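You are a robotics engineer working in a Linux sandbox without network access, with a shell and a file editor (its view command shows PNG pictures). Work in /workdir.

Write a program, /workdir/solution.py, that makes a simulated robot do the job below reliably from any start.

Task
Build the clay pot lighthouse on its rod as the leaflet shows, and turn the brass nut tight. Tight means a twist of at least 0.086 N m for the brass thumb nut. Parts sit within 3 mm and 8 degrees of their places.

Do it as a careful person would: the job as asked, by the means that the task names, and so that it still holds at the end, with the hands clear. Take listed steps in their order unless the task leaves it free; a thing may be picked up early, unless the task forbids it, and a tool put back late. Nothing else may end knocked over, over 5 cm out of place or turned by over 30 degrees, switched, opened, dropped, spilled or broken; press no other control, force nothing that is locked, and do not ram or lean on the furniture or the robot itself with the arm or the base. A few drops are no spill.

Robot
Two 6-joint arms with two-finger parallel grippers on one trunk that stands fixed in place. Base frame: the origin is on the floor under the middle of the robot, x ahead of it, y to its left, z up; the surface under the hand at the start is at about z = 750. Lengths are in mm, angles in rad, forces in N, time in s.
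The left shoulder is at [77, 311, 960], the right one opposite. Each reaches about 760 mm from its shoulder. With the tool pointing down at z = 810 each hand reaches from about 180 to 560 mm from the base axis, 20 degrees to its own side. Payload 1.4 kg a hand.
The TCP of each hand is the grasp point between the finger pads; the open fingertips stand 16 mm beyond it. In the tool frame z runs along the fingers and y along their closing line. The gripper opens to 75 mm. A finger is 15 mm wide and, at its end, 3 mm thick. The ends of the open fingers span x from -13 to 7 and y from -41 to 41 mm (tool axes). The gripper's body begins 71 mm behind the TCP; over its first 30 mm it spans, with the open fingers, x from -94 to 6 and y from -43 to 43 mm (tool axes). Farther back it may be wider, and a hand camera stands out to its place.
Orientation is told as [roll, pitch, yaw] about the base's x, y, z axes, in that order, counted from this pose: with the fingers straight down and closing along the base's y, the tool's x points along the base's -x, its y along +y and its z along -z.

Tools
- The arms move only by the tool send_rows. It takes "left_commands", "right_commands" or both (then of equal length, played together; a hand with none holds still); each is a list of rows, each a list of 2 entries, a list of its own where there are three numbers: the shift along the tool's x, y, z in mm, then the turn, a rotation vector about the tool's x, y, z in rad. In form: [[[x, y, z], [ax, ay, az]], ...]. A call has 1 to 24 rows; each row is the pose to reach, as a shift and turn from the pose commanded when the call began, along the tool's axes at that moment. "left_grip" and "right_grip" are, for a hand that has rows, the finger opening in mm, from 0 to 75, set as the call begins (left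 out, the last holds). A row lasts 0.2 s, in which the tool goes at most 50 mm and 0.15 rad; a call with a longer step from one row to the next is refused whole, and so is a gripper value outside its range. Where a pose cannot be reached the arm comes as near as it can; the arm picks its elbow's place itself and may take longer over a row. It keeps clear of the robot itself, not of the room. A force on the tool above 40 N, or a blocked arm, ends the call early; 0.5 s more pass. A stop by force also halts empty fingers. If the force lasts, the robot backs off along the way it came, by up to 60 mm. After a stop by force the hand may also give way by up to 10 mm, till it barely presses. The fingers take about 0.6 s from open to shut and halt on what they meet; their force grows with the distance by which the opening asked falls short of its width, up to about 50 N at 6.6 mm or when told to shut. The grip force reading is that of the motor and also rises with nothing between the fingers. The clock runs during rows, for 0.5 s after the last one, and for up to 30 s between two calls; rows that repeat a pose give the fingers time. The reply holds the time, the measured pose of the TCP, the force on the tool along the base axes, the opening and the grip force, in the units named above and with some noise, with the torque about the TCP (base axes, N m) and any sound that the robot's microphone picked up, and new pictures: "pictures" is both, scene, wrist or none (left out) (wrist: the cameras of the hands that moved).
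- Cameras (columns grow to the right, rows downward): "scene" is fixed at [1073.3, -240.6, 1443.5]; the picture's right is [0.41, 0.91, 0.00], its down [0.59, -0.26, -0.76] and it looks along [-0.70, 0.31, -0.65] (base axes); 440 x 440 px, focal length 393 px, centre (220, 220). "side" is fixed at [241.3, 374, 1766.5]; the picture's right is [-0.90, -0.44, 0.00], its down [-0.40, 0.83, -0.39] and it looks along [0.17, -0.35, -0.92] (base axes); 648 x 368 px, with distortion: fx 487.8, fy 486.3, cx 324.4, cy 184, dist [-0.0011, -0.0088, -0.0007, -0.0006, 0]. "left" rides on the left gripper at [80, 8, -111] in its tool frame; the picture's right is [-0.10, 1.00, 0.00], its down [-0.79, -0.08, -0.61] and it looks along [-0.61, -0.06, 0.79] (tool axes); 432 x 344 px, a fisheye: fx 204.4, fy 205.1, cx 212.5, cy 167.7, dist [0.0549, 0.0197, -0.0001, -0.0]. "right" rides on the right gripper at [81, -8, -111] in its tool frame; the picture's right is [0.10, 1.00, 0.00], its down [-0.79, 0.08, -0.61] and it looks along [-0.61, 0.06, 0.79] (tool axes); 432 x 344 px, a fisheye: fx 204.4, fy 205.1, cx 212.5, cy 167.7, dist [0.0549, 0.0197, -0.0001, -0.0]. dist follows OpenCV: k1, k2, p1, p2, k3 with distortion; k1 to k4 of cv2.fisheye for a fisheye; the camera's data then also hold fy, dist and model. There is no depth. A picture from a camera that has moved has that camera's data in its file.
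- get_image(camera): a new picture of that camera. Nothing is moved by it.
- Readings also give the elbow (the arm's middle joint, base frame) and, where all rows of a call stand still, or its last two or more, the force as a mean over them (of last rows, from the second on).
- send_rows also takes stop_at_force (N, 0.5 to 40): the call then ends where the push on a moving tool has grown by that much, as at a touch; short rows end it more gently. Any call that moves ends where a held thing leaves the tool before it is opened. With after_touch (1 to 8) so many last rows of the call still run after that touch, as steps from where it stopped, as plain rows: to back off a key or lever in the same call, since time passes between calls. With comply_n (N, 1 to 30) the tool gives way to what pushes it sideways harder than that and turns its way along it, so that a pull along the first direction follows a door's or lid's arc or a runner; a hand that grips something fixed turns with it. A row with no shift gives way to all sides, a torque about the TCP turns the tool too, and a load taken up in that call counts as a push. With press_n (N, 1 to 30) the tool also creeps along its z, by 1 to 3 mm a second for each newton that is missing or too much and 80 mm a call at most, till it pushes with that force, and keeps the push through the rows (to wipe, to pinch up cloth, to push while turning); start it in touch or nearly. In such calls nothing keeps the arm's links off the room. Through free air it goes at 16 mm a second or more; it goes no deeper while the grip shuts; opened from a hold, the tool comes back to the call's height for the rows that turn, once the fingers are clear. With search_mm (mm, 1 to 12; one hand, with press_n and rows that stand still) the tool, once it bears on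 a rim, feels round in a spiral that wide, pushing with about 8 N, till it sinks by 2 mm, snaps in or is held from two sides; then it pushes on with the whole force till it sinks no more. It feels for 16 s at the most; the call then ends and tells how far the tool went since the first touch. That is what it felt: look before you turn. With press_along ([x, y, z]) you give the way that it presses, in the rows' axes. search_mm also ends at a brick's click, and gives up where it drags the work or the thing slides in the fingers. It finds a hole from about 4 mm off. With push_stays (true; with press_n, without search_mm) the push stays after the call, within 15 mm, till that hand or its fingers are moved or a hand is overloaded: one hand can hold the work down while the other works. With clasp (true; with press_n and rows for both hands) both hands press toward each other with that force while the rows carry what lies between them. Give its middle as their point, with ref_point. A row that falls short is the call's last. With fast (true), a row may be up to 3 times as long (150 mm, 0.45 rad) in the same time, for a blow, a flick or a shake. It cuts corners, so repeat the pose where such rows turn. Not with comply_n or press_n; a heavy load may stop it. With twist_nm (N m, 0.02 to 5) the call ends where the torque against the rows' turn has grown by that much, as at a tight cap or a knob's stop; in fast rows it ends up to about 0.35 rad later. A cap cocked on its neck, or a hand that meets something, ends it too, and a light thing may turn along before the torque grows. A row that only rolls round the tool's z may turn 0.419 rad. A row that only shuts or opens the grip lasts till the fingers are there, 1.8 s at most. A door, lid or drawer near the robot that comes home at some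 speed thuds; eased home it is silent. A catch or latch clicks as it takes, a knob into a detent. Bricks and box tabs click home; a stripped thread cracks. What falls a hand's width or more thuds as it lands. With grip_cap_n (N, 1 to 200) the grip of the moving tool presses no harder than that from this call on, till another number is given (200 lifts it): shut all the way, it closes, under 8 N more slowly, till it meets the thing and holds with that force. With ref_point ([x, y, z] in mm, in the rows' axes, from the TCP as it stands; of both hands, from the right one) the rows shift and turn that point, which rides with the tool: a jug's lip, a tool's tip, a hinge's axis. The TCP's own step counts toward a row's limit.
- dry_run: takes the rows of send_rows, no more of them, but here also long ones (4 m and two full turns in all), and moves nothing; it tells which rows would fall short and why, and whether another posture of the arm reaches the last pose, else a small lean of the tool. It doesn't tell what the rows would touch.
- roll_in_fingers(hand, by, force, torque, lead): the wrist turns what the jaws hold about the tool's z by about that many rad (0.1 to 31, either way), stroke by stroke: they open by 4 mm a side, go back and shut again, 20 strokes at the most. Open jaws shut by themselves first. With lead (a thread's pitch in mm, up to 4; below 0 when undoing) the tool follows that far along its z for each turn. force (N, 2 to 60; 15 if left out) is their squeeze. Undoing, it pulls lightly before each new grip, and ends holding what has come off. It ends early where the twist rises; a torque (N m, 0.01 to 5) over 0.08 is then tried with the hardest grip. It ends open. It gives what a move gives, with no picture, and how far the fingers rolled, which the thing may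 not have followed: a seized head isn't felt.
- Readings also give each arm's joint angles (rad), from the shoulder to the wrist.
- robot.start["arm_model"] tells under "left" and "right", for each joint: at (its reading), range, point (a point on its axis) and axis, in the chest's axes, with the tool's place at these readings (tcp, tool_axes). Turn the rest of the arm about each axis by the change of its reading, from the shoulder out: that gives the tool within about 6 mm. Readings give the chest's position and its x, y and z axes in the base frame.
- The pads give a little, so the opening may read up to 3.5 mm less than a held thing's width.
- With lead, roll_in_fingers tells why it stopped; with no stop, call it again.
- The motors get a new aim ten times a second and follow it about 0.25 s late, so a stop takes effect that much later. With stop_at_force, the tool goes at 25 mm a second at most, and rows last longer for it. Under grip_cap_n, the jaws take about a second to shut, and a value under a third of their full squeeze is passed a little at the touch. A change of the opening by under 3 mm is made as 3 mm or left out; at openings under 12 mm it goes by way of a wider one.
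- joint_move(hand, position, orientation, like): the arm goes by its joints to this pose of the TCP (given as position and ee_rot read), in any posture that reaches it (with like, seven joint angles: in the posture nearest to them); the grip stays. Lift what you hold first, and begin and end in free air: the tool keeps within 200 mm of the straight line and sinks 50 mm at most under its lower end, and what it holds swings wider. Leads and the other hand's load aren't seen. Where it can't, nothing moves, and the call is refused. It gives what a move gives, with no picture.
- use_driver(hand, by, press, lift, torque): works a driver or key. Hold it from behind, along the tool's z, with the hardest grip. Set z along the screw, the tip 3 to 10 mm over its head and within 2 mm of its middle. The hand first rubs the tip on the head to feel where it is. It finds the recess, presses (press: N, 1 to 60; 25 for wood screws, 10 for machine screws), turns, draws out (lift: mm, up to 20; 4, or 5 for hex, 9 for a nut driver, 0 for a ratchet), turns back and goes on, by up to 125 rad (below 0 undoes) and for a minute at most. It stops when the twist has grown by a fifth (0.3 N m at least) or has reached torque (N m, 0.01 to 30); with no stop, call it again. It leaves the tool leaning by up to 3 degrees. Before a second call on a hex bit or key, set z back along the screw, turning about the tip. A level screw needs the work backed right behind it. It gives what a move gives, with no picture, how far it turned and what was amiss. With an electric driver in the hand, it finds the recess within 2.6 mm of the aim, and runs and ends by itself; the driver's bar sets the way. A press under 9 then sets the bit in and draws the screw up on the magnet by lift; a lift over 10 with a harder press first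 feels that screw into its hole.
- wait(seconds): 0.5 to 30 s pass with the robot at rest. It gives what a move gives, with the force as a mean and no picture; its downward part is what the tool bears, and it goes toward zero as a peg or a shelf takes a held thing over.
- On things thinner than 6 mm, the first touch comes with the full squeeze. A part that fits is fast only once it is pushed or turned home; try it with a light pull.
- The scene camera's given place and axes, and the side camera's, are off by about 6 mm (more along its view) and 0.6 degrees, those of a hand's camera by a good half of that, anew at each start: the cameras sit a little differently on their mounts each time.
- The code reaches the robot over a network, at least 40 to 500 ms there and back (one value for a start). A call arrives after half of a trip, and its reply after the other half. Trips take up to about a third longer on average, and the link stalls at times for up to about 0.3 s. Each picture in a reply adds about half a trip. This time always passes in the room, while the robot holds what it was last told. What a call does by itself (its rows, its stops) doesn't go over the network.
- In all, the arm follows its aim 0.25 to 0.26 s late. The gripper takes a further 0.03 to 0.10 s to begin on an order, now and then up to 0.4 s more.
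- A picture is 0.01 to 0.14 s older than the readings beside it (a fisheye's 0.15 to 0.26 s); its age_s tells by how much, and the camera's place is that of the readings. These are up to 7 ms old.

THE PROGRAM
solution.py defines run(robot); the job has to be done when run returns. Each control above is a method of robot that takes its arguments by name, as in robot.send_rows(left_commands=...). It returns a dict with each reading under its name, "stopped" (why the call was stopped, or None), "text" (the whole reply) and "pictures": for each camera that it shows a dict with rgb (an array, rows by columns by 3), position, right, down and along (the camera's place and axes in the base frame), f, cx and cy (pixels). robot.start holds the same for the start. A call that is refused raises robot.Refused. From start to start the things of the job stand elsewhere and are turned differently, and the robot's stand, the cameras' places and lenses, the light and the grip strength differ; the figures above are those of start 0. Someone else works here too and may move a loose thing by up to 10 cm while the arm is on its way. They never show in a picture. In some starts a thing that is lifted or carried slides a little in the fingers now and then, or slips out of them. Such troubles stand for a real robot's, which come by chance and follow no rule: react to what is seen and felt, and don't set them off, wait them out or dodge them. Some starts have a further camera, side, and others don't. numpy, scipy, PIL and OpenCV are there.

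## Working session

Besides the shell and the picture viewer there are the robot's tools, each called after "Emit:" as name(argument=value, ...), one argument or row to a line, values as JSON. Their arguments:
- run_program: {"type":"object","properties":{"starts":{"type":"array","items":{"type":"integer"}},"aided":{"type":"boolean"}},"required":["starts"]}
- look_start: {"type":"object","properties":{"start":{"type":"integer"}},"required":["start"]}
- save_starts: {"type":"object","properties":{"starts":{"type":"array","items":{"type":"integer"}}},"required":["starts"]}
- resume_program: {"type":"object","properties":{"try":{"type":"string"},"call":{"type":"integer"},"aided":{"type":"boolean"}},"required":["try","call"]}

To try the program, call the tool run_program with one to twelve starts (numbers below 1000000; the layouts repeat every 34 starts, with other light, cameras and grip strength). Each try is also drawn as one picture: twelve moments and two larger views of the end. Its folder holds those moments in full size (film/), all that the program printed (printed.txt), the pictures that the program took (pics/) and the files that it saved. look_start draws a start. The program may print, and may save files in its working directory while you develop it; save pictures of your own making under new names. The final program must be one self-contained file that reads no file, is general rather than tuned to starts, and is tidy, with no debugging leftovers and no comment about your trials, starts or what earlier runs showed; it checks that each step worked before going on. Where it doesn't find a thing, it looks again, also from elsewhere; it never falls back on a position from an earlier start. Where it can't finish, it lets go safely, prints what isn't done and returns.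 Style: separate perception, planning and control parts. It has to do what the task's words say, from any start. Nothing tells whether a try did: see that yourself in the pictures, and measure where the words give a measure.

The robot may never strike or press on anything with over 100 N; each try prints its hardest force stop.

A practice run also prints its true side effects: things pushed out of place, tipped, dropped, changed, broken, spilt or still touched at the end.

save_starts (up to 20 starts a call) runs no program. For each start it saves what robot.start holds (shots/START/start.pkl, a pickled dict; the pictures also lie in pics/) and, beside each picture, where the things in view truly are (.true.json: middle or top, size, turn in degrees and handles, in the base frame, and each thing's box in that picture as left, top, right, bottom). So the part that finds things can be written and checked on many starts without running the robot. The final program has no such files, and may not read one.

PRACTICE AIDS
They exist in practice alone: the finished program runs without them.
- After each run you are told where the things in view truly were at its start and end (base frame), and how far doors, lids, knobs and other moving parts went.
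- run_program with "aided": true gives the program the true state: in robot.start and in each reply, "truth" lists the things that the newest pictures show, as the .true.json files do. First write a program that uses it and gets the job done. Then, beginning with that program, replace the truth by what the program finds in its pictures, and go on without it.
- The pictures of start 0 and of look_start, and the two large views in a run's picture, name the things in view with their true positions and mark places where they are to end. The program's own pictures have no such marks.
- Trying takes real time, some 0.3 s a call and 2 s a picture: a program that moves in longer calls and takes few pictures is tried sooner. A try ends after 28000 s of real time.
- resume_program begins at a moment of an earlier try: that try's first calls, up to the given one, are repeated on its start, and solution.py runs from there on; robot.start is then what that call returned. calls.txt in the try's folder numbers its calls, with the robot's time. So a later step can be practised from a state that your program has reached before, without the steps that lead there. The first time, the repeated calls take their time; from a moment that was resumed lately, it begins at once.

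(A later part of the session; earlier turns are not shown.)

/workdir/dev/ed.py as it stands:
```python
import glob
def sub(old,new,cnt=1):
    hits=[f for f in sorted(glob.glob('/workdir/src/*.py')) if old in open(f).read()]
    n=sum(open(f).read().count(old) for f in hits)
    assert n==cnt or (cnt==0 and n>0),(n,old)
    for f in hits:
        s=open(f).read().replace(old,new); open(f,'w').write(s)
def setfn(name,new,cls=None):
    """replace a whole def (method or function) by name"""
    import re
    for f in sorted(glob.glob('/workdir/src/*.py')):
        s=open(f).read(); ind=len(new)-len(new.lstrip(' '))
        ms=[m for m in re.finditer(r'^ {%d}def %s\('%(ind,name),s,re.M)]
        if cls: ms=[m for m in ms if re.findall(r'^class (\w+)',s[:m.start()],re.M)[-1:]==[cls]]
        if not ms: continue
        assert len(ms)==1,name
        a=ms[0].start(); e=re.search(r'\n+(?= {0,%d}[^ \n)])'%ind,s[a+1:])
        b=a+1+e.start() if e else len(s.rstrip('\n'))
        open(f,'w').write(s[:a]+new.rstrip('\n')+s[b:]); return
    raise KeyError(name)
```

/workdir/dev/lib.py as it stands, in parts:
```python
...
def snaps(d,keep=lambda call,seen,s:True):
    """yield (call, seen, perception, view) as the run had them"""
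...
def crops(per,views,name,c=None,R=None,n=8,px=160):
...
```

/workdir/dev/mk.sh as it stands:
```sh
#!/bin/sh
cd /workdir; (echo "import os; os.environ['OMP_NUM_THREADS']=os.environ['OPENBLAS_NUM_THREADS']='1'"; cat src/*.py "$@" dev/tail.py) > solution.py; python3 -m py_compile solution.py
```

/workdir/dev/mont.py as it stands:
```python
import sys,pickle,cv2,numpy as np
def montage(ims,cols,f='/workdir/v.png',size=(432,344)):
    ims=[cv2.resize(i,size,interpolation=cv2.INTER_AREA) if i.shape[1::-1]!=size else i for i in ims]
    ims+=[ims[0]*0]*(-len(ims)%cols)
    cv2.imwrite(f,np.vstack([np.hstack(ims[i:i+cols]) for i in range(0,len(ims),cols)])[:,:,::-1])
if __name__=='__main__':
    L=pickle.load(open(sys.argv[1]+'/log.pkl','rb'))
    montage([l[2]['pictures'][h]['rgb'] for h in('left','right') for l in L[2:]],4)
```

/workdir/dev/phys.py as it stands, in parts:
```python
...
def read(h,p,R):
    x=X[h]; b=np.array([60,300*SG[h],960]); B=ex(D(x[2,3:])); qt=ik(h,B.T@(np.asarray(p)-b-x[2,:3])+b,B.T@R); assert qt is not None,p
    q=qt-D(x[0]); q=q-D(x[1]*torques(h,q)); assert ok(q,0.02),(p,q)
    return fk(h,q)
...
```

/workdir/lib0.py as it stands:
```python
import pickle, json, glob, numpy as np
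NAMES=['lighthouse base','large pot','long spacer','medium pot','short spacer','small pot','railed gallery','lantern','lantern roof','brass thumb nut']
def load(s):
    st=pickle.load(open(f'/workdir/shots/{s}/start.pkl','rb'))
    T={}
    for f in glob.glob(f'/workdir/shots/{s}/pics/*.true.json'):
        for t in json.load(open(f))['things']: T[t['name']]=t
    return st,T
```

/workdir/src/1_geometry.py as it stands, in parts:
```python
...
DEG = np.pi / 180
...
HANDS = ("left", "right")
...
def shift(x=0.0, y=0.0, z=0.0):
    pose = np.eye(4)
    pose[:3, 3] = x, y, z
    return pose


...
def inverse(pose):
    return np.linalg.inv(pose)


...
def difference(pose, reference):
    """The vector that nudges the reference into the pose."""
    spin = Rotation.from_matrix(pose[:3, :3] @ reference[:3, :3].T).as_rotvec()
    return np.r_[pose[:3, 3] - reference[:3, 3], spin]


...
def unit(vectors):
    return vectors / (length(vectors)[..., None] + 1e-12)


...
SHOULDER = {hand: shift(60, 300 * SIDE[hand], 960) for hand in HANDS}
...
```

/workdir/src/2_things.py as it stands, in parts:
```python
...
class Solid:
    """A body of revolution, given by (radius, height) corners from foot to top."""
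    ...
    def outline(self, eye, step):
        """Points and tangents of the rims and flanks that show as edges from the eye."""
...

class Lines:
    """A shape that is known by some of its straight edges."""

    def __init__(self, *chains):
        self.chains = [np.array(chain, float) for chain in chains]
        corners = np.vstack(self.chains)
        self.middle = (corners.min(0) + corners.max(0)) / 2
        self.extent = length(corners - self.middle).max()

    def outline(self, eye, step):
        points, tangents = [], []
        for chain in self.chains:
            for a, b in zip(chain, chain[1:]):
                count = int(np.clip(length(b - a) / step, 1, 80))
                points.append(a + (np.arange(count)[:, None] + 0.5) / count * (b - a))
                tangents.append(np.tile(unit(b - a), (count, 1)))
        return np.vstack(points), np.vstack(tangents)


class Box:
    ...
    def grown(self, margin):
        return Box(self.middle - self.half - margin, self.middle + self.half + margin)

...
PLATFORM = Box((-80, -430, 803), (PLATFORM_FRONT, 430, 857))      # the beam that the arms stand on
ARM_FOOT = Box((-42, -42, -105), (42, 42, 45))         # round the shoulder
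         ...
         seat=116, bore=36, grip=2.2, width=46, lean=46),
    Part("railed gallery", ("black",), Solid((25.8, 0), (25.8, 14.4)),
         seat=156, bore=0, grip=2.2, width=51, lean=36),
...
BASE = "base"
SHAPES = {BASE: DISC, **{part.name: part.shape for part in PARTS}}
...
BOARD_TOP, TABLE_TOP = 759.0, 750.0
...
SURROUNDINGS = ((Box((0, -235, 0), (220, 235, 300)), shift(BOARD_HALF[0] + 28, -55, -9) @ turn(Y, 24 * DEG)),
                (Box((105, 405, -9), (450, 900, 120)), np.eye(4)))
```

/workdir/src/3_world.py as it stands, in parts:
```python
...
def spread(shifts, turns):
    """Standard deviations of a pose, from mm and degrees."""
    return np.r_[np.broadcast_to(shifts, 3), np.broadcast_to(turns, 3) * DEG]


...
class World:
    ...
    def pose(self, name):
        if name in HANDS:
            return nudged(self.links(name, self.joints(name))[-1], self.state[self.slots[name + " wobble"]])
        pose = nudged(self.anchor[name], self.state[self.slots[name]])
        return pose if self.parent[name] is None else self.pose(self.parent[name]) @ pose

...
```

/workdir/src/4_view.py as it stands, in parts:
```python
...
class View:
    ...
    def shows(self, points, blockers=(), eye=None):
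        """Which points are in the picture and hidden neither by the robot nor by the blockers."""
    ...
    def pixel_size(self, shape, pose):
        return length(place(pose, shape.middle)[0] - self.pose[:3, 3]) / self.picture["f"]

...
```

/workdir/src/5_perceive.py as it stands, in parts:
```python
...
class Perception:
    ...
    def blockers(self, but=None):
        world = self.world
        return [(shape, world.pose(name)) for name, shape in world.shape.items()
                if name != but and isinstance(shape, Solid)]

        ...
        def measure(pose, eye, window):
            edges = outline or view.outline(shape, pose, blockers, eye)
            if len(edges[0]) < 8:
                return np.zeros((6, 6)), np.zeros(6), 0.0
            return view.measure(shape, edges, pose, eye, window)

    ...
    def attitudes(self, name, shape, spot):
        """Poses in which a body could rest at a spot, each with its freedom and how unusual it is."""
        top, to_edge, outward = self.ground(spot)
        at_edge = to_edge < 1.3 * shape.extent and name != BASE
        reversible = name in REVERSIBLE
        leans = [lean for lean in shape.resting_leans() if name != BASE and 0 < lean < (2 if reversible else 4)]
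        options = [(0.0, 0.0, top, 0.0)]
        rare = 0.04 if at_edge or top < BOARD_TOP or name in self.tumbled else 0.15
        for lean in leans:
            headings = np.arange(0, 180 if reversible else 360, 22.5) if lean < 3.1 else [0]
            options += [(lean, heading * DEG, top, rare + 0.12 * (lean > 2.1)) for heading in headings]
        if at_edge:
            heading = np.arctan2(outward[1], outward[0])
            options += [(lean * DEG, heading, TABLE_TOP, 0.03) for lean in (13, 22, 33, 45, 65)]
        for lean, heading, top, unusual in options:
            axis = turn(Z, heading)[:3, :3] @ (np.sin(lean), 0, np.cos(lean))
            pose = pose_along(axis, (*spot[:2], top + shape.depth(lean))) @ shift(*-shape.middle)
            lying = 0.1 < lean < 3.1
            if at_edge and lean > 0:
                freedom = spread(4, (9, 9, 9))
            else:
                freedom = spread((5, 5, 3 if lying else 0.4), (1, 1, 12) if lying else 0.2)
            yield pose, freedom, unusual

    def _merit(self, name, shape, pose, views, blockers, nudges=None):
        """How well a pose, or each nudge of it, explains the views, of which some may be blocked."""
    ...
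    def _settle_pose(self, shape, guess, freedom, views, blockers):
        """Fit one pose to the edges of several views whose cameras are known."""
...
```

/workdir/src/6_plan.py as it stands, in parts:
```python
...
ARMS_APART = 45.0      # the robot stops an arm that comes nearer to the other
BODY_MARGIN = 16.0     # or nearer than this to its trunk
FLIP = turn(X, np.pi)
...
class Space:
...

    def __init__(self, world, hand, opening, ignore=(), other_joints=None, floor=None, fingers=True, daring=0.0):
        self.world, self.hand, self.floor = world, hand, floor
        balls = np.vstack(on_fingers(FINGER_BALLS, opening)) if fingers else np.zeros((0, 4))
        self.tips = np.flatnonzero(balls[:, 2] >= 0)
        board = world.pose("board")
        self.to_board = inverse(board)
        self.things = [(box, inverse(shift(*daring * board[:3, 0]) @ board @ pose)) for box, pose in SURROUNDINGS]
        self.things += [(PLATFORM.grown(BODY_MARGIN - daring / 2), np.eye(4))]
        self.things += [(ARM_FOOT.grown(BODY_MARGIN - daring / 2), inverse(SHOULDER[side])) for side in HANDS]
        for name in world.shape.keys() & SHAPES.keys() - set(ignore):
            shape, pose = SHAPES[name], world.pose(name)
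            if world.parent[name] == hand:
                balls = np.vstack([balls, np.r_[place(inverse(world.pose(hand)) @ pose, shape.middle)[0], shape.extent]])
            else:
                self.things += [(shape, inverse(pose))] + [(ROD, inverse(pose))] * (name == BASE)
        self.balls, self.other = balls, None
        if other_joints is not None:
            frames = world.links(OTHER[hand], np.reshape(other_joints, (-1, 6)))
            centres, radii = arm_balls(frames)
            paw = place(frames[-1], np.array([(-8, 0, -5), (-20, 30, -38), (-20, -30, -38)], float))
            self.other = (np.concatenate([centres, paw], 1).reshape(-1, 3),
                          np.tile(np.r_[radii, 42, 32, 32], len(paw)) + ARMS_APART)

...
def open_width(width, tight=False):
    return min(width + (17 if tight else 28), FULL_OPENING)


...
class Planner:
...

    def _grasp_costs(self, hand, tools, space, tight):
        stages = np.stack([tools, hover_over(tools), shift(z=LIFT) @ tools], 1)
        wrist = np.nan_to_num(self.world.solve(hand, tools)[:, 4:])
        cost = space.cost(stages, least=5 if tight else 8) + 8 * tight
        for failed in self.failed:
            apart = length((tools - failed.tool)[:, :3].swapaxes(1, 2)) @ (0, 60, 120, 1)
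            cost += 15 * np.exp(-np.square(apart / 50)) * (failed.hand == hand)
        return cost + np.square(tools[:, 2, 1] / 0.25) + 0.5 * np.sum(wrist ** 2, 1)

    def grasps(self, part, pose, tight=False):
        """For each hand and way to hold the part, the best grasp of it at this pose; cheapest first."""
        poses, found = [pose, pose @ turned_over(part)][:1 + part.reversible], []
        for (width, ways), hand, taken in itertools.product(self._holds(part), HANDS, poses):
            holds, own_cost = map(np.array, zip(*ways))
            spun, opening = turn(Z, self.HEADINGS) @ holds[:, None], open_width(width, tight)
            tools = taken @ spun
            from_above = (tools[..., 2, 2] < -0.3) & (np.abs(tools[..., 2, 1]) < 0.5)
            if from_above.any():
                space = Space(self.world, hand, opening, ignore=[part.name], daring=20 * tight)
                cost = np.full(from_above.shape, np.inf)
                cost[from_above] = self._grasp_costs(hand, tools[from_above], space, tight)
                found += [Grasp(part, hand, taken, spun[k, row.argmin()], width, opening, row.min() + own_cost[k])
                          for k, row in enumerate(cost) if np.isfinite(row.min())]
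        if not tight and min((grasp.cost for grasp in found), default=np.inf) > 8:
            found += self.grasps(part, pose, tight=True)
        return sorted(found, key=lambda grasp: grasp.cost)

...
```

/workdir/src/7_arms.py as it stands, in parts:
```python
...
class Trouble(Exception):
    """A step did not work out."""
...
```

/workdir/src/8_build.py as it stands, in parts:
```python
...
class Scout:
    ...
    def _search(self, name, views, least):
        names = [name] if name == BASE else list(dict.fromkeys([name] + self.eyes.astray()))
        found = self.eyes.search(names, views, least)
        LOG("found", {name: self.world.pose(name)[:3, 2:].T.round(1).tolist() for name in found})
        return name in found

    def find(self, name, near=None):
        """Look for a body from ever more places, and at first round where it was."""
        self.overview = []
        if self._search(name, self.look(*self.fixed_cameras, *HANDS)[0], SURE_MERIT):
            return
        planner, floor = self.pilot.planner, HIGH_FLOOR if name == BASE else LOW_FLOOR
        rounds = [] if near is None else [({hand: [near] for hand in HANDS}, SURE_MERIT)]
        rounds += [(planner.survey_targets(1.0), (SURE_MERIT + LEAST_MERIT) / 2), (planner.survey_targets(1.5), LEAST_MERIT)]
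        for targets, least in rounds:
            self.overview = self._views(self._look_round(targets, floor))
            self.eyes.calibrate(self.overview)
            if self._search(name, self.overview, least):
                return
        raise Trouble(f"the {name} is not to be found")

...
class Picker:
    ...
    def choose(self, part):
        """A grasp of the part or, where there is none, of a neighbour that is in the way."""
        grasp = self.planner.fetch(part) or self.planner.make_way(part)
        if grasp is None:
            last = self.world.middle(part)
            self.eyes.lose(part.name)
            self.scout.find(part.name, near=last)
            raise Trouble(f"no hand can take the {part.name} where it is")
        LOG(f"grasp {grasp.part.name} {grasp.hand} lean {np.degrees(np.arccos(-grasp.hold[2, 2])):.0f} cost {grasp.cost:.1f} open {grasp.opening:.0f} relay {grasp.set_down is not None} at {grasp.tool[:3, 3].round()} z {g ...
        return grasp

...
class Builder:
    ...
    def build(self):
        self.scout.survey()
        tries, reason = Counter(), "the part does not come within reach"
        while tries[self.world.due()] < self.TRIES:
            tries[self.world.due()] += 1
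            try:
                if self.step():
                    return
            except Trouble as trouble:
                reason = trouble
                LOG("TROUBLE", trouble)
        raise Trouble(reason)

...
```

```bash
cd /workdir && cp -r src /tmp/src_031 && cp -r src dev/vers/src_031 && cat > dev/t_gal.py <<'E'
exec(open('/workdir/dev/lib.py').read())
# compare gallery fits per view from the logs
for d in sys.argv[1:]:
    T=load(int(d.split('start')[1])%34)[1]; out=[]
    n=0
    for call,seen,per,v in snaps(d,lambda c,seen,s:'railed gallery' in s['names']):
        w=per.world; name='railed gallery'; p=w.pose(name)
        if w.parent[name] is None and call>40 and n%4: n+=1; continue
        n+=1
        if w.parent[name]==BASE and call>0 and 'lantern' in w.shape and w.parent['lantern']==BASE: continue
        o=v.outline(SHAPES[name],p,per.blockers(name))
        if len(o[0])<30: continue
        m=per._merit(name,SHAPES[name],p,[v],per.blockers(name))[0]
        out.append((call,v.camera[:2],str(w.parent[name])[:2],round(v.pixel_size(SHAPES[name],p),1),round(v.measure(SHAPES[name],o,p,v.pose,2)[2],2),round(m,2)))
    print(d,' '.join('%d%s/%s %.1f %.2f %.2f |'%o for o in out))
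E
python3 dev/t_gal.py runs/024_start10 | cut -c1-3000
```

```text
runs/024_start10 6le/No 2.7 0.63 0.89 | 8le/No 3.3 0.46 0.73 | 10le/No 2.9 0.55 0.81 | 23ri/No 2.2 0.17 0.34 | 25ri/No 1.8 0.19 0.44 | 27sc/No 2.8 0.31 0.52 | 30sc/No 2.8 0.30 0.53 | 62le/No 2.3 0.34 0.54 | 89le/No 2.2 0.42 0.74 | 95le/No 2.2 0.43 0.76 | 103ri/No 0.5 0.28 0.32 | 127ri/No 0.5 0.34 0.28 | 139le/No 2.5 0.44 0.75 | 147le/No 2.5 0.42 0.70 | 160le/No 2.5 0.39 0.65 | 174le/No 2.4 0.45 0.70 | 184sc/No 2.8 0.38 0.59 | 230sc/No 2.8 0.70 0.90 | 239ri/ri 0.7 0.82 1.16 | 240le/ri 1.6 0.89 0.84 | 245ri/ri 0.7 0.78 1.08 | 246le/ri 1.6 0.69 0.81 | 248ri/ri 0.7 0.76 1.06 | 249le/ri 1.6 0.75 0.85 | 254ri/ba 1.0 0.72 1.07 | 255le/ba 1.6 0.83 0.94 | 257sc/ba 2.0 0.61 0.91 | 259ri/ba 1.0 0.72 1.10 | 260si/ba 3.4 0.73 0.98 | 262sc/ba 2.0 0.65 0.92 | 263le/ba 2.2 0.58 0.53 | 265le/ba 2.2 0.64 0.33 | 273le/ba 1.0 0.53 0.96 | 274ri/ba 1.6 0.69 0.97 | 278le/ba 0.9 0.60 0.99 | 279ri/ba 1.6 0.75 1.04 | 282le/ba 0.8 0.66 1.01 | 283ri/ba 1.6 0.77 1.03 |
```

```bash
cd /workdir && time python3 dev/t_survey.py runs/024_start10 runs/024_start25 runs/031_start1 runs/031_start14 runs/031_start17 runs/031_start24
```

```text
learn left [np.float64(3.97), np.float64(3.99), np.float64(3.99), np.float64(3.99), np.float64(3.99)] learn right [np.float64(3.55), np.float64(3.53), np.float64(3.56), np.float64(3.52), np.float64(3.53)] runs/024_start10 board [-1.5 -4.3] [np.float64(0.8), np.float64(0.7), np.float64(0.7), np.float64(0.8), np.float64(0.8), np.float64(0.8), np.float64(0.7), np.float64(0.7), np.float64(0.7), np.float64(0.6), np.float64(0.8), np.float64(0.9)] ['railed gallery e[-7. 10. -2.] tilt 0/0']
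learn left [np.float64(4.25), np.float64(4.23), np.float64(4.25), np.float64(4.24), np.float64(4.25)] learn right [np.float64(3.83), np.float64(3.86), np.float64(3.79), np.float64(3.8), np.float64(3.75)] runs/024_start25 board [-3.4  1.2] [np.float64(0.8), np.float64(0.8), np.float64(0.8), np.float64(0.9), np.float64(0.9), np.float64(0.7), np.float64(0.7), np.float64(0.7), np.float64(0.7), np.float64(0.8), np.float64(0.9), np.float64(0.9)] ['medium pot e[ 3. -0. -0.] tilt 0/0', 'railed gallery e[ 3. -2. -0.] tilt 0/0']
learn left [np.float64(4.01), np.float64(4.0), np.float64(4.01), np.float64(4.01), np.float64(4.01)] learn right [np.float64(3.72), np.float64(3.64), np.float64(3.64), np.float64(3.66), np.float64(3.48)] runs/031_start1 board [ 1.3 -7.2] [np.float64(0.8), np.float64(0.8), np.float64(0.7), np.float64(0.8), np.float64(0.7), np.float64(0.7), np.float64(0.7), np.float64(0.7), np.float64(0.7), np.float64(0.6), np.float64(0.9), np.float64(0.8)] []
learn left [np.float64(4.38), np.float64(4.39), np.float64(4.34), np.float64(4.36), np.float64(4.39)] learn right [np.float64(3.86), np.float64(3.87), np.float64(3.87), np.float64(3.87), np.float64(3.82)] runs/031_start14 board [-0.5  0.5] [np.float64(0.7), np.float64(0.8), np.float64(0.9), np.float64(0.8), np.float64(0.8), np.float64(0.8), np.float64(0.7), np.float64(0.7), np.float64(0.7), np.float64(0.7), np.float64(0.8), np.float64(0.9)] ['short spacer e[ 7. -4. -9.] tilt 0/0', 'lantern e[ 0.  0. -0.] tilt 89/90']
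learn left [np.float64(4.02), np.float64(3.97), np.float64(4.02), np.float64(4.01), np.float64(4.01)] learn right [np.float64(4.2), np.float64(4.2), np.float64(4.16), np.float64(4.13), np.float64(4.18)] runs/031_start17 board [6.8 2.9] [np.float64(0.9), np.float64(0.8), np.float64(0.6), np.float64(0.7), np.float64(0.7), np.float64(0.8), np.float64(0.8), np.float64(0.9), np.float64(0.9), np.float64(0.8), np.float64(0.9), np.float64(0.9)] ['railed gallery e[-8.  2. -1.] tilt 0/0', 'brass thumb nut e[ 2. -2.  0.] tilt 52/43']
learn left [np.float64(2.22), np.float64(4.03), np.float64(4.06), np.float64(4.06), np.float64(4.05)] learn right [np.float64(3.66), np.float64(3.65), np.float64(3.69), np.float64(3.67), np.float64(3.68)] runs/031_start24 board [0.4 0.4] [np.float64(0.8), np.float64(0.8), np.float64(0.7), np.float64(0.7), np.float64(0.8), np.float64(0.7), np.float64(0.7), np.float64(0.7), np.float64(0.8), np.float64(0.8), np.float64(0.8), np.float64(0.8)] ['small pot e[-0. -0.  1.] tilt 21/20']
real	1m32.725s
user	1m31.181s
sys	0m0.484s
```

```bash
cd /workdir && python3 - <<'E'
import sys; sys.path.insert(0,'dev')
from ed import *
sub('''class Lines:
''','''class Railed(Solid):
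    """A thin deck with a railing round its edge, through which one can see."""

    def __init__(self, radius, thickness, height):
        super().__init__((radius, 0), (radius, height))
        self.deck = Solid((radius, 0), (radius, thickness))
        self.skin, self.hides = self.deck.skin, self.deck.hides

    def outline(self, eye, step):
        rail = Solid(self.profile[-1] - 0.8).outline(eye, step)
        return tuple(np.vstack(pair) for pair in zip(self.deck.outline(eye, step), rail))


class Lines:
''')
sub('Solid((25.8, 0), (25.8, 14.4))','Railed(25.8, 5.0, 14.4)')
E
cat > /tmp/g.py <<'E'
exec(open('/workdir/dev/lib.py').read())
rows=[]
for d in ['runs/024_start10','runs/024_start25']:
    ims=[]
    for call,seen,per,v in snaps(d,lambda c,seen,s:'railed gallery' in seen):
        w=per.world; name='railed gallery'
        if v.pixel_size(SHAPES[name],w.pose(name))<1.7 and w.parent.get('lantern') is None and len(ims)<6:
            ims.append(crops(per,[v],name,n=1,px=260,R=36))
    rows.append(np.hstack((ims+[ims[0]*0]*6)[:6]))
cv2.imwrite('/workdir/v.png',np.vstack(rows)[...,::-1])
E
python3 /tmp/g.py;  python3 dev/t_gal.py runs/024_start10 | cut -c1-3000
```

```text
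runs/024_start10 6le/No 2.7 0.41 0.74 | 8le/No 3.3 0.37 0.64 | 10le/No 2.9 0.39 0.69 | 12le/No 3.7 0.35 0.67 | 23ri/No 2.2 0.18 0.34 | 25ri/No 1.8 0.14 0.35 | 27sc/No 2.8 0.33 0.51 | 28si/No 3.9 0.38 0.70 | 30sc/No 2.8 0.30 0.51 | 62le/No 2.3 0.29 0.56 | 78ri/No 0.8 0.33 0.00 | 89le/No 2.2 0.39 0.66 | 95le/No 2.2 0.37 0.64 | 103ri/No 0.5 0.27 0.45 | 127ri/No 0.5 0.32 0.00 | 139le/No 2.5 0.33 0.62 | 147le/No 2.5 0.33 0.59 | 160le/No 2.5 0.32 0.57 | 174le/No 2.4 0.31 0.60 | 184sc/No 2.8 0.37 0.56 | 230sc/No 2.8 0.68 0.96 | 239ri/ri 0.7 0.55 0.87 | 240le/ri 1.6 0.70 0.69 | 245ri/ri 0.7 0.45 0.77 | 246le/ri 1.6 0.54 0.56 | 248ri/ri 0.7 0.50 0.80 | 249le/ri 1.6 0.62 0.63 | 254ri/ba 1.0 0.40 0.73 | 255le/ba 1.6 0.57 0.76 | 257sc/ba 2.0 0.60 0.96 | 258le/ba 1.9 0.40 0.00 | 259ri/ba 1.0 0.51 0.84 | 260si/ba 3.4 0.72 1.01 | 262sc/ba 2.0 0.63 0.96 | 263le/ba 2.2 0.50 0.64 | 265le/ba 2.2 0.67 0.71 | 273le/ba 1.0 0.48 0.92 | 274ri/ba 1.6 0.51 0.76 | 278le/ba 0.9 0.47 0.89 | 279ri/ba 1.6 0.57 0.84 | 282le/ba 0.8 0.50 0.90 | 283ri/ba 1.6 0.60 0.85 |
```

View /workdir/v.png

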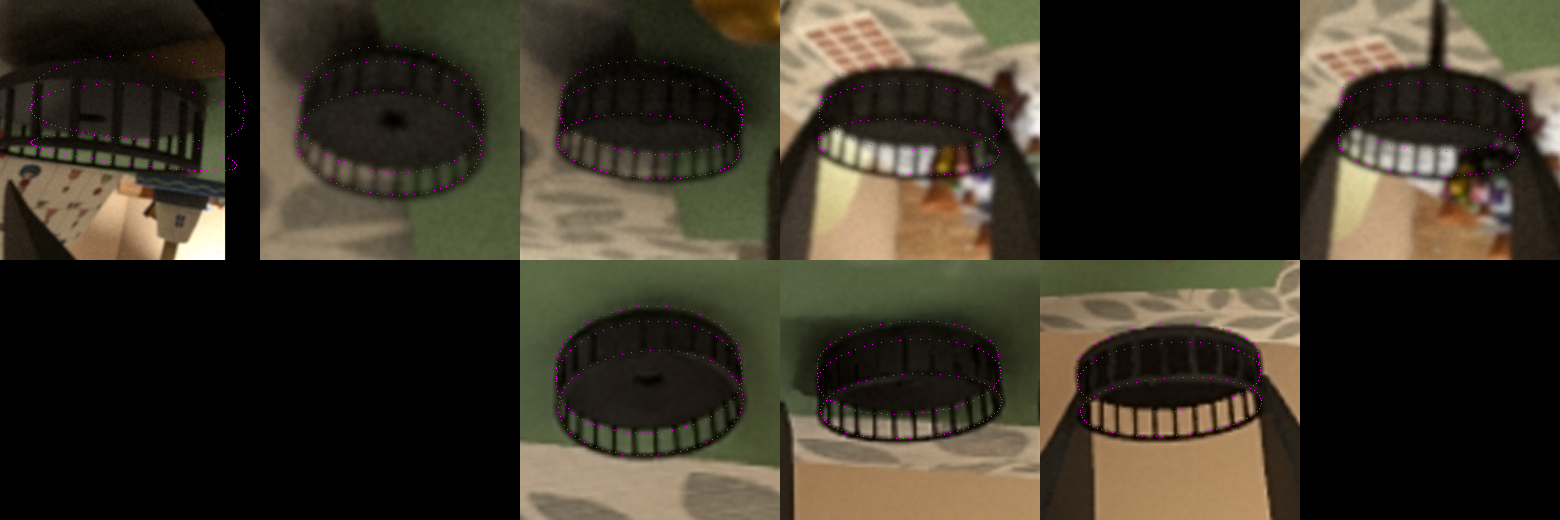

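```bash
cd /workdir && python3 - <<'E'
import sys,re; sys.path.insert(0,'dev')
from ed import *
s=open('src/1_geometry.py').read()
a=s.index('class Railed'); b=s.index('class Lines')
s=s[:a]+'''class Railed(Solid):
    """A thin, dark deck with a railing round its edge, through which the deck's far rim shows."""

    def __init__(self, radius, thickness, height):
        super().__init__((radius, 0), (radius, height))
        self.deck = Solid((radius, 0), (radius, thickness))

    def skin(self, eye):
        return self.deck.skin(eye)

    def outline(self, eye, step):
        points, tangents = super().outline(eye, step)
        rim, along = Solid(self.deck.profile[-1]).outline(eye, step)
        toward = unit(eye[:2]) / self.radius
        far, plain = rim[:, :2] @ toward < -0.4, (points[:, 2] < self.height) | (points[:, :2] @ toward < 0.3)
        return np.vstack([points[plain], rim[far]]), np.vstack([tangents[plain], along[far]])


'''+s[b:]
open('src/1_geometry.py','w').write(s)
E
sed -i 's/\[round(per.view and v.measure.*for v in sc.overview\], //; s/LOG=lambda \*a:a\[0\]==.learn. and print(\*a,end=. .)/pass/' dev/t_survey.py
python3 dev/t_gal.py runs/024_start10 | cut -c1-3000;  python3 dev/t_survey.py runs/024_start10 runs/024_start25  runs/031_start17 runs/024_start3
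```

```text
runs/024_start10 6le/No 2.7 0.41 0.74 | 8le/No 3.3 0.37 0.64 | 10le/No 2.9 0.39 0.69 | 12le/No 3.7 0.35 0.67 | 23ri/No 2.2 0.18 0.34 | 25ri/No 1.8 0.14 0.35 | 27sc/No 2.8 0.33 0.51 | 28si/No 3.9 0.38 0.70 | 30sc/No 2.8 0.30 0.51 | 62le/No 2.3 0.29 0.56 | 78ri/No 0.8 0.33 0.00 | 89le/No 2.2 0.39 0.66 | 95le/No 2.2 0.37 0.64 | 103ri/No 0.5 0.27 0.45 | 127ri/No 0.5 0.32 0.00 | 139le/No 2.5 0.33 0.62 | 147le/No 2.5 0.33 0.59 | 160le/No 2.5 0.32 0.57 | 174le/No 2.4 0.31 0.60 | 184sc/No 2.8 0.37 0.56 | 230sc/No 2.8 0.68 0.96 | 239ri/ri 0.7 0.55 0.87 | 240le/ri 1.6 0.70 0.69 | 245ri/ri 0.7 0.45 0.77 | 246le/ri 1.6 0.54 0.56 | 248ri/ri 0.7 0.50 0.80 | 249le/ri 1.6 0.62 0.63 | 254ri/ba 1.0 0.40 0.73 | 255le/ba 1.6 0.57 0.76 | 257sc/ba 2.0 0.60 0.96 | 258le/ba 1.9 0.40 0.00 | 259ri/ba 1.0 0.51 0.84 | 260si/ba 3.4 0.72 1.01 | 262sc/ba 2.0 0.63 0.96 | 263le/ba 2.2 0.50 0.64 | 265le/ba 2.2 0.67 0.71 | 273le/ba 1.0 0.48 0.92 | 274ri/ba 1.6 0.51 0.76 | 278le/ba 0.9 0.47 0.89 | 279ri/ba 1.6 0.57 0.84 | 282le/ba 0.8 0.50 0.90 | 283ri/ba 1.6 0.60 0.85 |
runs/024_start10 board [-2.  -3.3] ['brass thumb nut e[ 0. -4. -0.] tilt 0/0']
runs/024_start25 board [-3.4  1.2] ['medium pot e[ 3. -0. -0.] tilt 0/0', 'railed gallery e[ 3. -2. -0.] tilt 0/0']
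runs/031_start17 board [6.5 3.3] ['brass thumb nut e[ 2. -2. -0.] tilt 52/43']
runs/024_start3 board [4.9 2.5] []Traceback (most recent call last):
  File "<stdin>", line 4, in <module>
ValueError: substring not found
```

```bash
cd /workdir && python3 - <<'E'
s=open('src/2_things.py').read()
a=s.index('class Railed'); b=s.index('class Lines')
s=s[:a]+'''class Railed(Solid):
    """A thin, dark deck with a railing round its edge, through which the deck's far rim shows."""

    def __init__(self, radius, thickness, height):
        super().__init__((radius, 0), (radius, height))
        self.deck = Solid((radius, 0), (radius, thickness))

    def skin(self, eye):
        return self.deck.skin(eye)

    def outline(self, eye, step):
        points, tangents = super().outline(eye, step)
        rim, along = Solid(self.deck.profile[-1]).outline(eye, step)
        toward = unit(eye[:2]) / self.radius
        far, plain = rim[:, :2] @ toward < -0.4, (points[:, 2] < self.height) | (points[:, :2] @ toward < 0.3)
        return np.vstack([points[plain], rim[far]]), np.vstack([tangents[plain], along[far]])


'''+s[b:]
open('src/2_things.py','w').write(s)
E
python3 dev/t_gal.py runs/024_start10 | cut -c1-3000 & python3 dev/t_survey.py runs/024_start10 runs/024_start25  runs/031_start17 runs/024_start3 runs/031_start1; wait
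```

```text
runs/024_start10 6le/No 2.7 0.44 0.73 | 8le/No 3.3 0.34 0.62 | 10le/No 2.9 0.43 0.67 | 23ri/No 2.2 0.16 0.33 | 25ri/No 1.8 0.16 0.36 | 27sc/No 2.8 0.30 0.47 | 30sc/No 2.8 0.29 0.49 | 62le/No 2.3 0.32 0.58 | 89le/No 2.2 0.34 0.59 | 95le/No 2.2 0.36 0.59 | 103ri/No 0.5 0.31 0.49 | 127ri/No 0.5 0.31 0.00 | 139le/No 2.5 0.38 0.61 | 147le/No 2.5 0.37 0.57 | 160le/No 2.5 0.33 0.56 | 174le/No 2.4 0.38 0.63 | 184sc/No 2.8 0.38 0.55 | 230sc/No 2.8 0.81 1.07 | 239ri/ri 0.7 0.71 1.04 | 240le/ri 1.6 0.88 0.83 | 245ri/ri 0.7 0.65 0.96 | 246le/ri 1.6 0.73 0.73 | 248ri/ri 0.7 0.65 0.96 | 249le/ri 1.6 0.74 0.75 | 254ri/ba 1.0 0.68 0.93 | 255le/ba 1.6 0.80 0.89 | 257sc/ba 2.0 0.68 1.00 | 259ri/ba 1.0 0.64 0.97 | 260si/ba 3.4 0.87 1.08 | 262sc/ba 2.0 0.72 1.01 | 263le/ba 2.2 0.42 0.70 | 265le/ba 2.2 0.47 0.60 | 273le/ba 1.0 0.44 0.94 | 274ri/ba 1.6 0.64 0.86 | 278le/ba 0.9 0.57 1.00 | 279ri/ba 1.6 0.67 0.93 | 282le/ba 0.8 0.59 1.00 | 283ri/ba 1.6 0.69 0.94 |
runs/024_start10 board [-1.9 -3.4] []
runs/024_start25 board [-3.4  1.2] ['medium pot e[ 3. -0. -0.] tilt 0/0', 'railed gallery e[ 3. -2. -0.] tilt 0/0']
runs/031_start17 board [6.6 3.3] ['brass thumb nut e[ 2. -2. -0.] tilt 51/43']
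runs/024_start3 board [5.  2.4] []
runs/031_start1 board [ 1.3 -7.1] []
```

```bash
cd /workdir && cat > /tmp/g.py <<'E'
exec(open('/workdir/dev/lib.py').read())
R=[]
for d in ['runs/024_start10','runs/024_start25']:
    for call,seen,per,v in snaps(d,lambda c,seen,s:'railed gallery' in seen and s['parent'].get('lantern') is None):
        w=per.world; name='railed gallery'; p=w.pose(name)
        if v.pixel_size(SHAPES[name],p)>1.1 or len(v.outline(SHAPES[name],p)[0])<60: continue
        row=[]
        for th in (3,4,5,6,7):
            sh=Railed(25.8,th,14.4); q=per._settle_pose(sh,p,spread(2,3 if w.parent[name] else .3),[v],per.blockers(name))
            row.append(v.measure(sh,v.outline(sh,q,per.blockers(name)),q,v.pose,2)[2])
            if th==5: e=difference(q,p)
        R.append(row); print(call,np.round(row,2),e[:3].round(1),np.degrees(e[3:]).round(1))
print(np.mean(R,0))
E
python3 /tmp/g.py
```

```text
105 [0.43 0.46 0.49 0.48 0.52] [ 0.1  0.4 -0.1] [-0.2 -0.3 -0. ]
231 [0.7  0.86 0.75 0.67 0.66] [-0.3  0.4  0.4] [-0.1 -0.   0. ]
233 [0.79 0.86 0.75 0.7  0.74] [ 0.1 -0.2  0.3] [-0.1 -0.   0. ]
239 [0.88 0.88 0.75 0.76 0.78] [-0.2 -0.3  0.5] [ 0.1  0.  -0. ]
245 [0.85 0.77 0.69 0.73 0.71] [0.1 0.2 0.3] [ 0.1 -0.2 -0. ]
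248 [0.89 0.84 0.67 0.71 0.75] [ 0.1 -0.2  0.3] [-0.5 -0.7  0. ]
254 [0.84 0.76 0.74 0.76 0.77] [ 0.6  1.  -0.1] [ 0.8 -0.2 -0. ]
220 [0.83 0.92 0.78 0.75 0.79] [-0.3  0.1  0.7] [0.3 0.1 0. ]
222 [0.82 0.87 0.78 0.82 0.83] [-0.1 -0.3  0.4] [0.1 0.1 0. ]
229 [0.86 0.96 0.81 0.79 0.8 ] [-0.2  2.1  1.2] [ 0.4 -0.  -0. ]
233 [0.85 0.96 0.81 0.79 0.78] [-0.2  2.2  1.2] [ 0.4 -0.  -0. ]
238 [0.86 0.95 0.8  0.8  0.78] [-0.2  1.8  1. ] [ 0.2 -0.1 -0. ]
243 [0.93 0.9  0.78 0.81 0.86] [ 0.  -0.1  0.3] [-0.4 -0.   0. ]
[0.81 0.85 0.74 0.74 0.75]
```

```bash
cd /workdir && python3 - <<'E'
import sys,re; sys.path.insert(0,'dev')
from ed import *
sub('Railed(25.8, 5.0, 14.4)','Railed(25.8, 4.0, 14.4)')
sub('''            options += [(lean, heading * DEG, top, rare + 0.12 * (lean > 2.1)) for heading in headings]
        if at_edge:
            heading = np.arctan2(outward[1], outward[0])
''','''            overturned = (lean > 2.1) * (0.12 if name in self.tumbled else 0.25)
            options += [(lean, heading * DEG, top, rare + overturned) for heading in headings]
        if at_edge:
            heading = np.arctan2(outward[1], outward[0])
            options.append((0.0, 0.0, BOARD_TOP + TABLE_TOP - top, 0.02))
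''')
# daring levels
sub('''    def __init__(self, world, hand, opening, ignore=(), other_joints=None, floor=None, fingers=True, daring=0.0):''',
'''    def __init__(self, world, hand, opening, ignore=(), other_joints=None, floor=None, fingers=True, daring=0):''')
sub('''        self.things = [(box, inverse(shift(*daring * board[:3, 0]) @ board @ pose)) for box, pose in SURROUNDINGS]
        self.things += [(PLATFORM.grown(BODY_MARGIN - daring / 2), np.eye(4))]
        self.things += [(ARM_FOOT.grown(BODY_MARGIN - daring / 2), inverse(SHOULDER[side])) for side in HANDS]
''','''        self.things = [(box, inverse(board @ shift(x=20 * bool(daring)) @ pose)) for box, pose in SURROUNDINGS]
        self.things += [(PLATFORM.grown(BODY_MARGINS[daring]), np.eye(4))]
        self.things += [(ARM_FOOT.grown(BODY_MARGINS[daring]), inverse(SHOULDER[side])) for side in HANDS]
''')
sub('''BODY_MARGIN = 16.0     # or nearer than this to its trunk''','''BODY_MARGINS = (16, 6, -4)     # it also keeps the arms off its trunk; ever more daring plans leave so much room''')
sub('''    def _grasp_costs(self, hand, tools, space, tight):''','''    def _grasp_costs(self, hand, tools, space, daring):''')
sub('''least=5 if tight else 8) + 8 * tight''','''least=5 if daring else 8) + 8 * daring ** 2''')
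sub('''    def grasps(self, part, pose, tight=False):''','''    def grasps(self, part, pose, daring=0):''')
sub('''open_width(width, tight)
            tools''','''open_width(width, tight=daring > 0)
            tools''')
sub('daring=20 * tight)','daring=daring)')
sub('tools[from_above], space, tight)','tools[from_above], space, daring)')
sub('''        if not tight and min((grasp.cost for grasp in found), default=np.inf) > 8:
            found += self.grasps(part, pose, tight=True)
''','''        if daring < 2 and min((grasp.cost for grasp in found), default=np.inf) > 8 * (daring + 1) ** 2:
            found += self.grasps(part, pose, daring + 1)
''')
sub('''    def find(self, name, near=None):
        """Look for a body from ever more places, and at first round where it was."""
        self.overview = []
        if self._search(''','''    def find(self, name, near=None, closely=False):
        """Look for a body from ever more places, and at first round where it was."""
        self.overview = []
        if not closely and self._search(''')
sub('''            self.scout.find(part.name, near=last)
            raise Trouble(f"no hand''','''            self.scout.find(part.name, near=last, closely=True)
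            raise Trouble(f"no hand''')
sub('''            except Trouble as trouble:
                reason = trouble
''','''            except (Trouble, ValueError) as trouble:
                reason = trouble
''')
E
grep -n "BODY_MARGIN\|tight" src/*.py | grep -v "nut\|Nut\|TIGHT" ; python3 dev/t_plan.py 24 1 6 8 12 & python3 dev/t_plan.py 21 29 10 14; wait; python3 dev/t_survey.py runs/031_start14
```

```text
src/6_plan.py:11:BODY_MARGINS = (16, 6, -4)     # it also keeps the arms off its trunk; ever more daring plans leave so much room
src/6_plan.py:26:        self.things += [(PLATFORM.grown(BODY_MARGINS[daring]), np.eye(4))]
src/6_plan.py:27:        self.things += [(ARM_FOOT.grown(BODY_MARGINS[daring]), inverse(SHOULDER[side])) for side in HANDS]
src/6_plan.py:59:        """For sequences of tool poses (last axis but two): inf if unfit, else a cost for tight spots."""
src/6_plan.py:130:def open_width(width, tight=False):
src/6_plan.py:131:    return min(width + (17 if tight else 28), FULL_OPENING)
src/6_plan.py:247:            spun, opening = turn(Z, self.HEADINGS) @ holds[:, None], open_width(width, tight=daring > 0)
src/8_build.py:533:    def _pull_tight(self, hand, at, left, right):
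src/8_build.py:558:    def tighten(self):
src/8_build.py:563:            self._pull_tight(hand, self._run_down(hand, left, right), middle + half, middle - half)
src/8_build.py:591:            self.turner.tighten()
24  l60:0 l56:1 r60:1 r44:0 r64:22 l44:3 r40:0 r36:0 r36:0 nut [128, 105] 5s
21  r12:17> r60:0 l56:1 r60:0 l44:0 r48:0 l48:12 r40:0 r36:0 r36:0 nut [130, 130] 6s
29  l60:0 r56:7 r60:0 l44:0 l48:0 l36:0 r44:0 l36:0 l36:0 nut [130, 60] 4s
1  l60:0 l56:2 r60:1 l44:12 r48:0 l36:0 l40:0 r36:0 l36:0 nut [130, 130] 5s
10  l60:0 l56:1 r60:0 r44:0 r48:0 r36:0 l40:0 r36:0 r36:0 nut [90, 112] 4s
6  l64:1 r56:1 l60:1 r12:21 r48:0 r36:1 r48:1 r36:1 r44:8 nut [0, 130] 4s
14  r60:0 r56:1 r56:1 l48:0 l48:0 l36:0 l112:23> l52:5 l44:1 l44:2 nut [130, 0] 5s
8  r60:0 l56:1 l56:4 l44:0 r48:0 r36:0 l4:14> r40:0 r36:0 r36:0 nut [60, 130] 6s
12  l60:1 r56:1 l56:2 l44:10 r44:15 r36:1 l40:0 l36:0 r36:0 nut [130, 130] 5s
runs/031_start14 board [0.3 0.1] ['lantern e[ 0.  0. -0.] tilt 89/90']
```

```bash
cd /workdir && sh dev/mk.sh
```

```text
(no output)
```

Emit:
run_program(
  starts=[3,1,24,13],
)

```text
start 3: the program ran to its end; ended at 840 s after 502 calls; force stops 0; side effects: none; picture: runs/032_start3/film.png
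truly, at the start (base frame, mm): lighthouse base middle [526.0, 106.0, 866.0], turned -86.0 degrees; large pot middle [588.0, 245.0, 789.0], turned -163.0 degrees; long spacer middle [463.0, 193.0, 779.0], turned -19.0 degrees; medium pot middle [570.0, -190.0, 784.0], turned -150.0 degrees; short spacer middle [480.0, -266.0, 775.0], turned 47.0 degrees; small pot middle [328.0, 267.0, 779.0], turned -110.0 degrees; railed gallery middle [357.0, -171.0, 767.0], turned 137.0 degrees; lantern middle [458.0, 281.0, 772.0], turned 138.0 degrees; lantern roof middle [604.0, -93.0, 768.0], turned -19.0 degrees; brass thumb nut middle [373.0, 15.0, 768.0], turned -90.0 degrees; green project board middle [466.0, 40.0, 754.0], turned -88.0 degrees; statice sprig middle [591.0, 499.0, 793.0], turned 180.0 degrees; small cotton boll middle [587.0, 509.0, 788.0], turned 180.0 degrees; seed head middle [606.0, 496.0, 794.0], turned 180.0 degrees; bunny tail middle [604.0, 523.0, 799.0], turned 180.0 degrees; cotton boll middle [598.0, 537.0, 791.0], turned 180.0 degrees
truly, at the end (base frame, mm): lighthouse base middle [524.0, 112.0, 866.0], turned 155.0 degrees; large pot middle [525.0, 113.0, 805.0], turned 32.0 degrees; long spacer middle [524.0, 112.0, 855.0], turned 175.0 degrees; medium pot middle [525.0, 113.0, 855.0], turned 87.0 degrees; short spacer middle [524.0, 113.0, 895.0], turned -34.0 degrees; small pot middle [524.0, 113.0, 895.0], turned 122.0 degrees; railed gallery middle [524.0, 112.0, 922.0], turned 0.0 degrees; lantern middle [524.0, 112.0, 932.0], turned -82.0 degrees; lantern roof middle [525.0, 112.0, 954.0], turned 104.0 degrees; brass thumb nut middle [524.0, 112.0, 972.0], turned -11.0 degrees; statice sprig middle [591.0, 499.0, 793.0],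 turned 180.0 degrees; small cotton boll middle [587.0, 509.0, 788.0], turned 180.0 degrees; seed head middle [606.0, 496.0, 794.0], turned 180.0 degrees; bunny tail middle [604.0, 523.0, 799.0], turned 180.0 degrees; straw flower middle [620.0, 504.0, 799.0], turned 180.0 degrees; cotton boll middle [598.0, 537.0, 791.0], turned 180.0 degrees
The lighthouse is built and its nut is tight.

start 1: the program ran to its end; ended at 757 s after 473 calls; force stops 0; side effects: none; picture: runs/032_start1/film.png
truly, at the start (base frame, mm): lighthouse base middle [388.0, 32.0, 866.0], turned 82.0 degrees; large pot middle [472.0, 307.0, 789.0], turned 37.0 degrees; long spacer middle [277.0, 163.0, 779.0], turned -131.0 degrees; medium pot middle [450.0, -322.0, 784.0], turned 142.0 degrees; short spacer middle [201.0, -290.0, 775.0], turned -162.0 degrees; small pot middle [342.0, 189.0, 779.0], turned 124.0 degrees; railed gallery middle [266.0, -18.0, 767.0], turned -30.0 degrees; lantern middle [274.0, -147.0, 772.0], turned -117.0 degrees; lantern roof middle [363.0, -288.0, 768.0], turned 81.0 degrees; brass thumb nut middle [264.0, -84.0, 768.0], turned 71.0 degrees; green project board middle [363.0, -32.0, 754.0], turned -90.0 degrees; pot lighthouse leaflet middle [658.0, -118.0, 883.0], turned -92.0 degrees; statice sprig middle [491.0, 399.0, 793.0], turned 180.0 degrees
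truly, at the end (base frame, mm): lighthouse base middle [396.0, 52.0, 866.0], turned -66.0 degrees; large pot middle [396.0, 52.0, 805.0], turned 144.0 degrees; long spacer middle [395.0, 52.0, 855.0], turned 58.0 degrees; medium pot middle [395.0, 53.0, 855.0], turned 7.0 degrees; short spacer middle [395.0, 52.0, 895.0], turned 75.0 degrees; small pot middle [395.0, 52.0, 895.0], turned -38.0 degrees; railed gallery middle [395.0, 52.0, 922.0], turned 173.0 degrees; lantern middle [395.0, 52.0, 932.0], turned 44.0 degrees; lantern roof middle [395.0, 52.0, 954.0], turned -117.0 degrees; brass thumb nut middle [396.0, 52.0, 972.0], turned 130.0 degrees; statice sprig middle [491.0, 399.0, 793.0], turned 180.0 degrees; grey marker cap middle [543.0, 464.0, 845.0], turned -116.0 degrees; bunny tail middle [504.0, 423.0, 799.0], turned 180.0 degrees; straw flower middle [520.0, 404.0, 799.0], turned 180.0 degrees; small cotton boll middle [487.0, 409.0, 788.0], turned 180.0 degrees; lemon yellow marker cap middle [530.0, 493.0, 838.0], turned -175.0 degrees
The lighthouse is built and its nut is tight.

start 24: the program ran to its end; ended at 2144 s after 1067 calls; force stops 0; side effects: tower gallery on the floor; tower lantern on the floor; picture: runs/032_start24/film.png
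truly, at the start (base frame, mm): lighthouse base middle [474.0, 19.0, 866.0], turned 107.0 degrees; large pot middle [503.0, 293.0, 789.0], turned 0.0 degrees; long spacer middle [250.0, -23.0, 779.0], turned -49.0 degrees; medium pot middle [411.0, -302.0, 784.0], turned -124.0 degrees; short spacer middle [352.0, -75.0, 775.0], turned 104.0 degrees; small pot middle [185.0, 183.0, 777.0], turned 115.0 degrees; railed gallery middle [221.0, -226.0, 767.0], turned -140.0 degrees; lantern middle [324.0, 210.0, 772.0], turned 96.0 degrees; lantern roof middle [361.0, -130.0, 768.0], turned -113.0 degrees; brass thumb nut middle [339.0, -189.0, 768.0], turned 176.0 degrees; green project board middle [365.0, -10.0, 754.0], turned -90.0 degrees; pot lighthouse leaflet middle [665.0, -50.0, 883.0], turned -90.0 degrees
truly, at the end (base frame, mm): lighthouse base middle [466.0, -166.0, 866.0], turned 93.0 degrees; large pot middle [466.0, -166.0, 805.0], turned -112.0 degrees; medium pot middle [466.0, -166.0, 855.0], turned -115.0 degrees; small pot middle [465.0, -167.0, 895.0], turned -2.0 degrees; lantern middle [526.0, -1305.0, 13.0], turned 101.0 degrees; lantern roof middle [466.0, -167.0, 924.0], turned -31.0 degrees; brass thumb nut middle [339.0, -189.0, 768.0], turned 176.0 degrees; statice sprig middle [491.0, 449.0, 793.0], turned 180.0 degrees; small cotton boll middle [487.0, 459.0, 788.0], turned 180.0 degrees; seed head middle [506.0, 446.0, 794.0], turned 180.0 degrees; straw flower middle [520.0, 454.0, 799.0], turned -180.0 degrees; bunny tail middle [504.0, 473.0, 799.0], turned -180.0 degrees; grey marker cap middle [543.0, 514.0, 845.0], turned -116.0 degrees; mint marker cap middle [556.0, 498.0, 842.0], turned -126.0 degrees; cotton boll middle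 [498.0, 488.0, 791.0], turned -180.0 degrees; berry sprig middle [527.0, 465.0, 795.0], turned 180.0 degrees
Not done: the lantern roof is not to be found. Not on the rod: lantern roof, brass thumb nut. The nut is not tight.

start 13: the program ran to its end; ended at 791 s after 500 calls; force stops 0; side effects: none; picture: runs/032_start13/film.png
truly, at the start (base frame, mm): lighthouse base middle [388.0, 122.0, 866.0], turned 135.0 degrees; large pot middle [594.0, 412.0, 788.0], turned -155.0 degrees; long spacer middle [604.0, 152.0, 767.0], turned -157.0 degrees; medium pot middle [451.0, -100.0, 784.0], turned 17.0 degrees; short spacer middle [349.0, -235.0, 759.0], turned 0.0 degrees; small pot middle [396.0, 426.0, 779.0], turned 165.0 degrees; railed gallery middle [575.0, 50.0, 767.0], turned 176.0 degrees; lantern middle [248.0, 360.0, 772.0], turned -107.0 degrees; lantern roof middle [354.0, 265.0, 768.0], turned -160.0 degrees; brass thumb nut middle [443.0, 269.0, 768.0], turned 179.0 degrees; green project board middle [415.0, 140.0, 754.0], turned -90.0 degrees; pot lighthouse leaflet middle [715.0, 100.0, 883.0], turned -90.0 degrees
truly, at the end (base frame, mm): lighthouse base middle [464.0, 110.0, 866.0], turned -6.0 degrees; large pot middle [465.0, 111.0, 805.0], turned -29.0 degrees; long spacer middle [464.0, 110.0, 855.0], turned -14.0 degrees; medium pot middle [464.0, 110.0, 855.0], turned -121.0 degrees; short spacer middle [464.0, 110.0, 895.0], turned 28.0 degrees; small pot middle [464.0, 110.0, 894.0], turned -67.0 degrees; railed gallery middle [464.0, 110.0, 922.0], turned -43.0 degrees; lantern middle [464.0, 110.0, 932.0], turned -78.0 degrees; lantern roof middle [464.0, 110.0, 954.0], turned -58.0 degrees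; brass thumb nut middle [464.0, 110.0, 972.0], turned 173.0 degrees; statice sprig middle [541.0, 599.0, 793.0], turned 180.0 degrees; seed head middle [557.0, 596.0, 794.0], turned 180.0 degrees; green project board middle [415.0, 140.0, 754.0], turned -90.0 degrees; small cotton boll middle [537.0, 609.0, 788.0], turned 180.0 degrees; straw flower middle [571.0, 604.0, 799.0], turned 180.0 degrees; bunny tail middle [554.0, 623.0, 799.0], turned 180.0 degrees
The lighthouse is built and its nut is tight.
```

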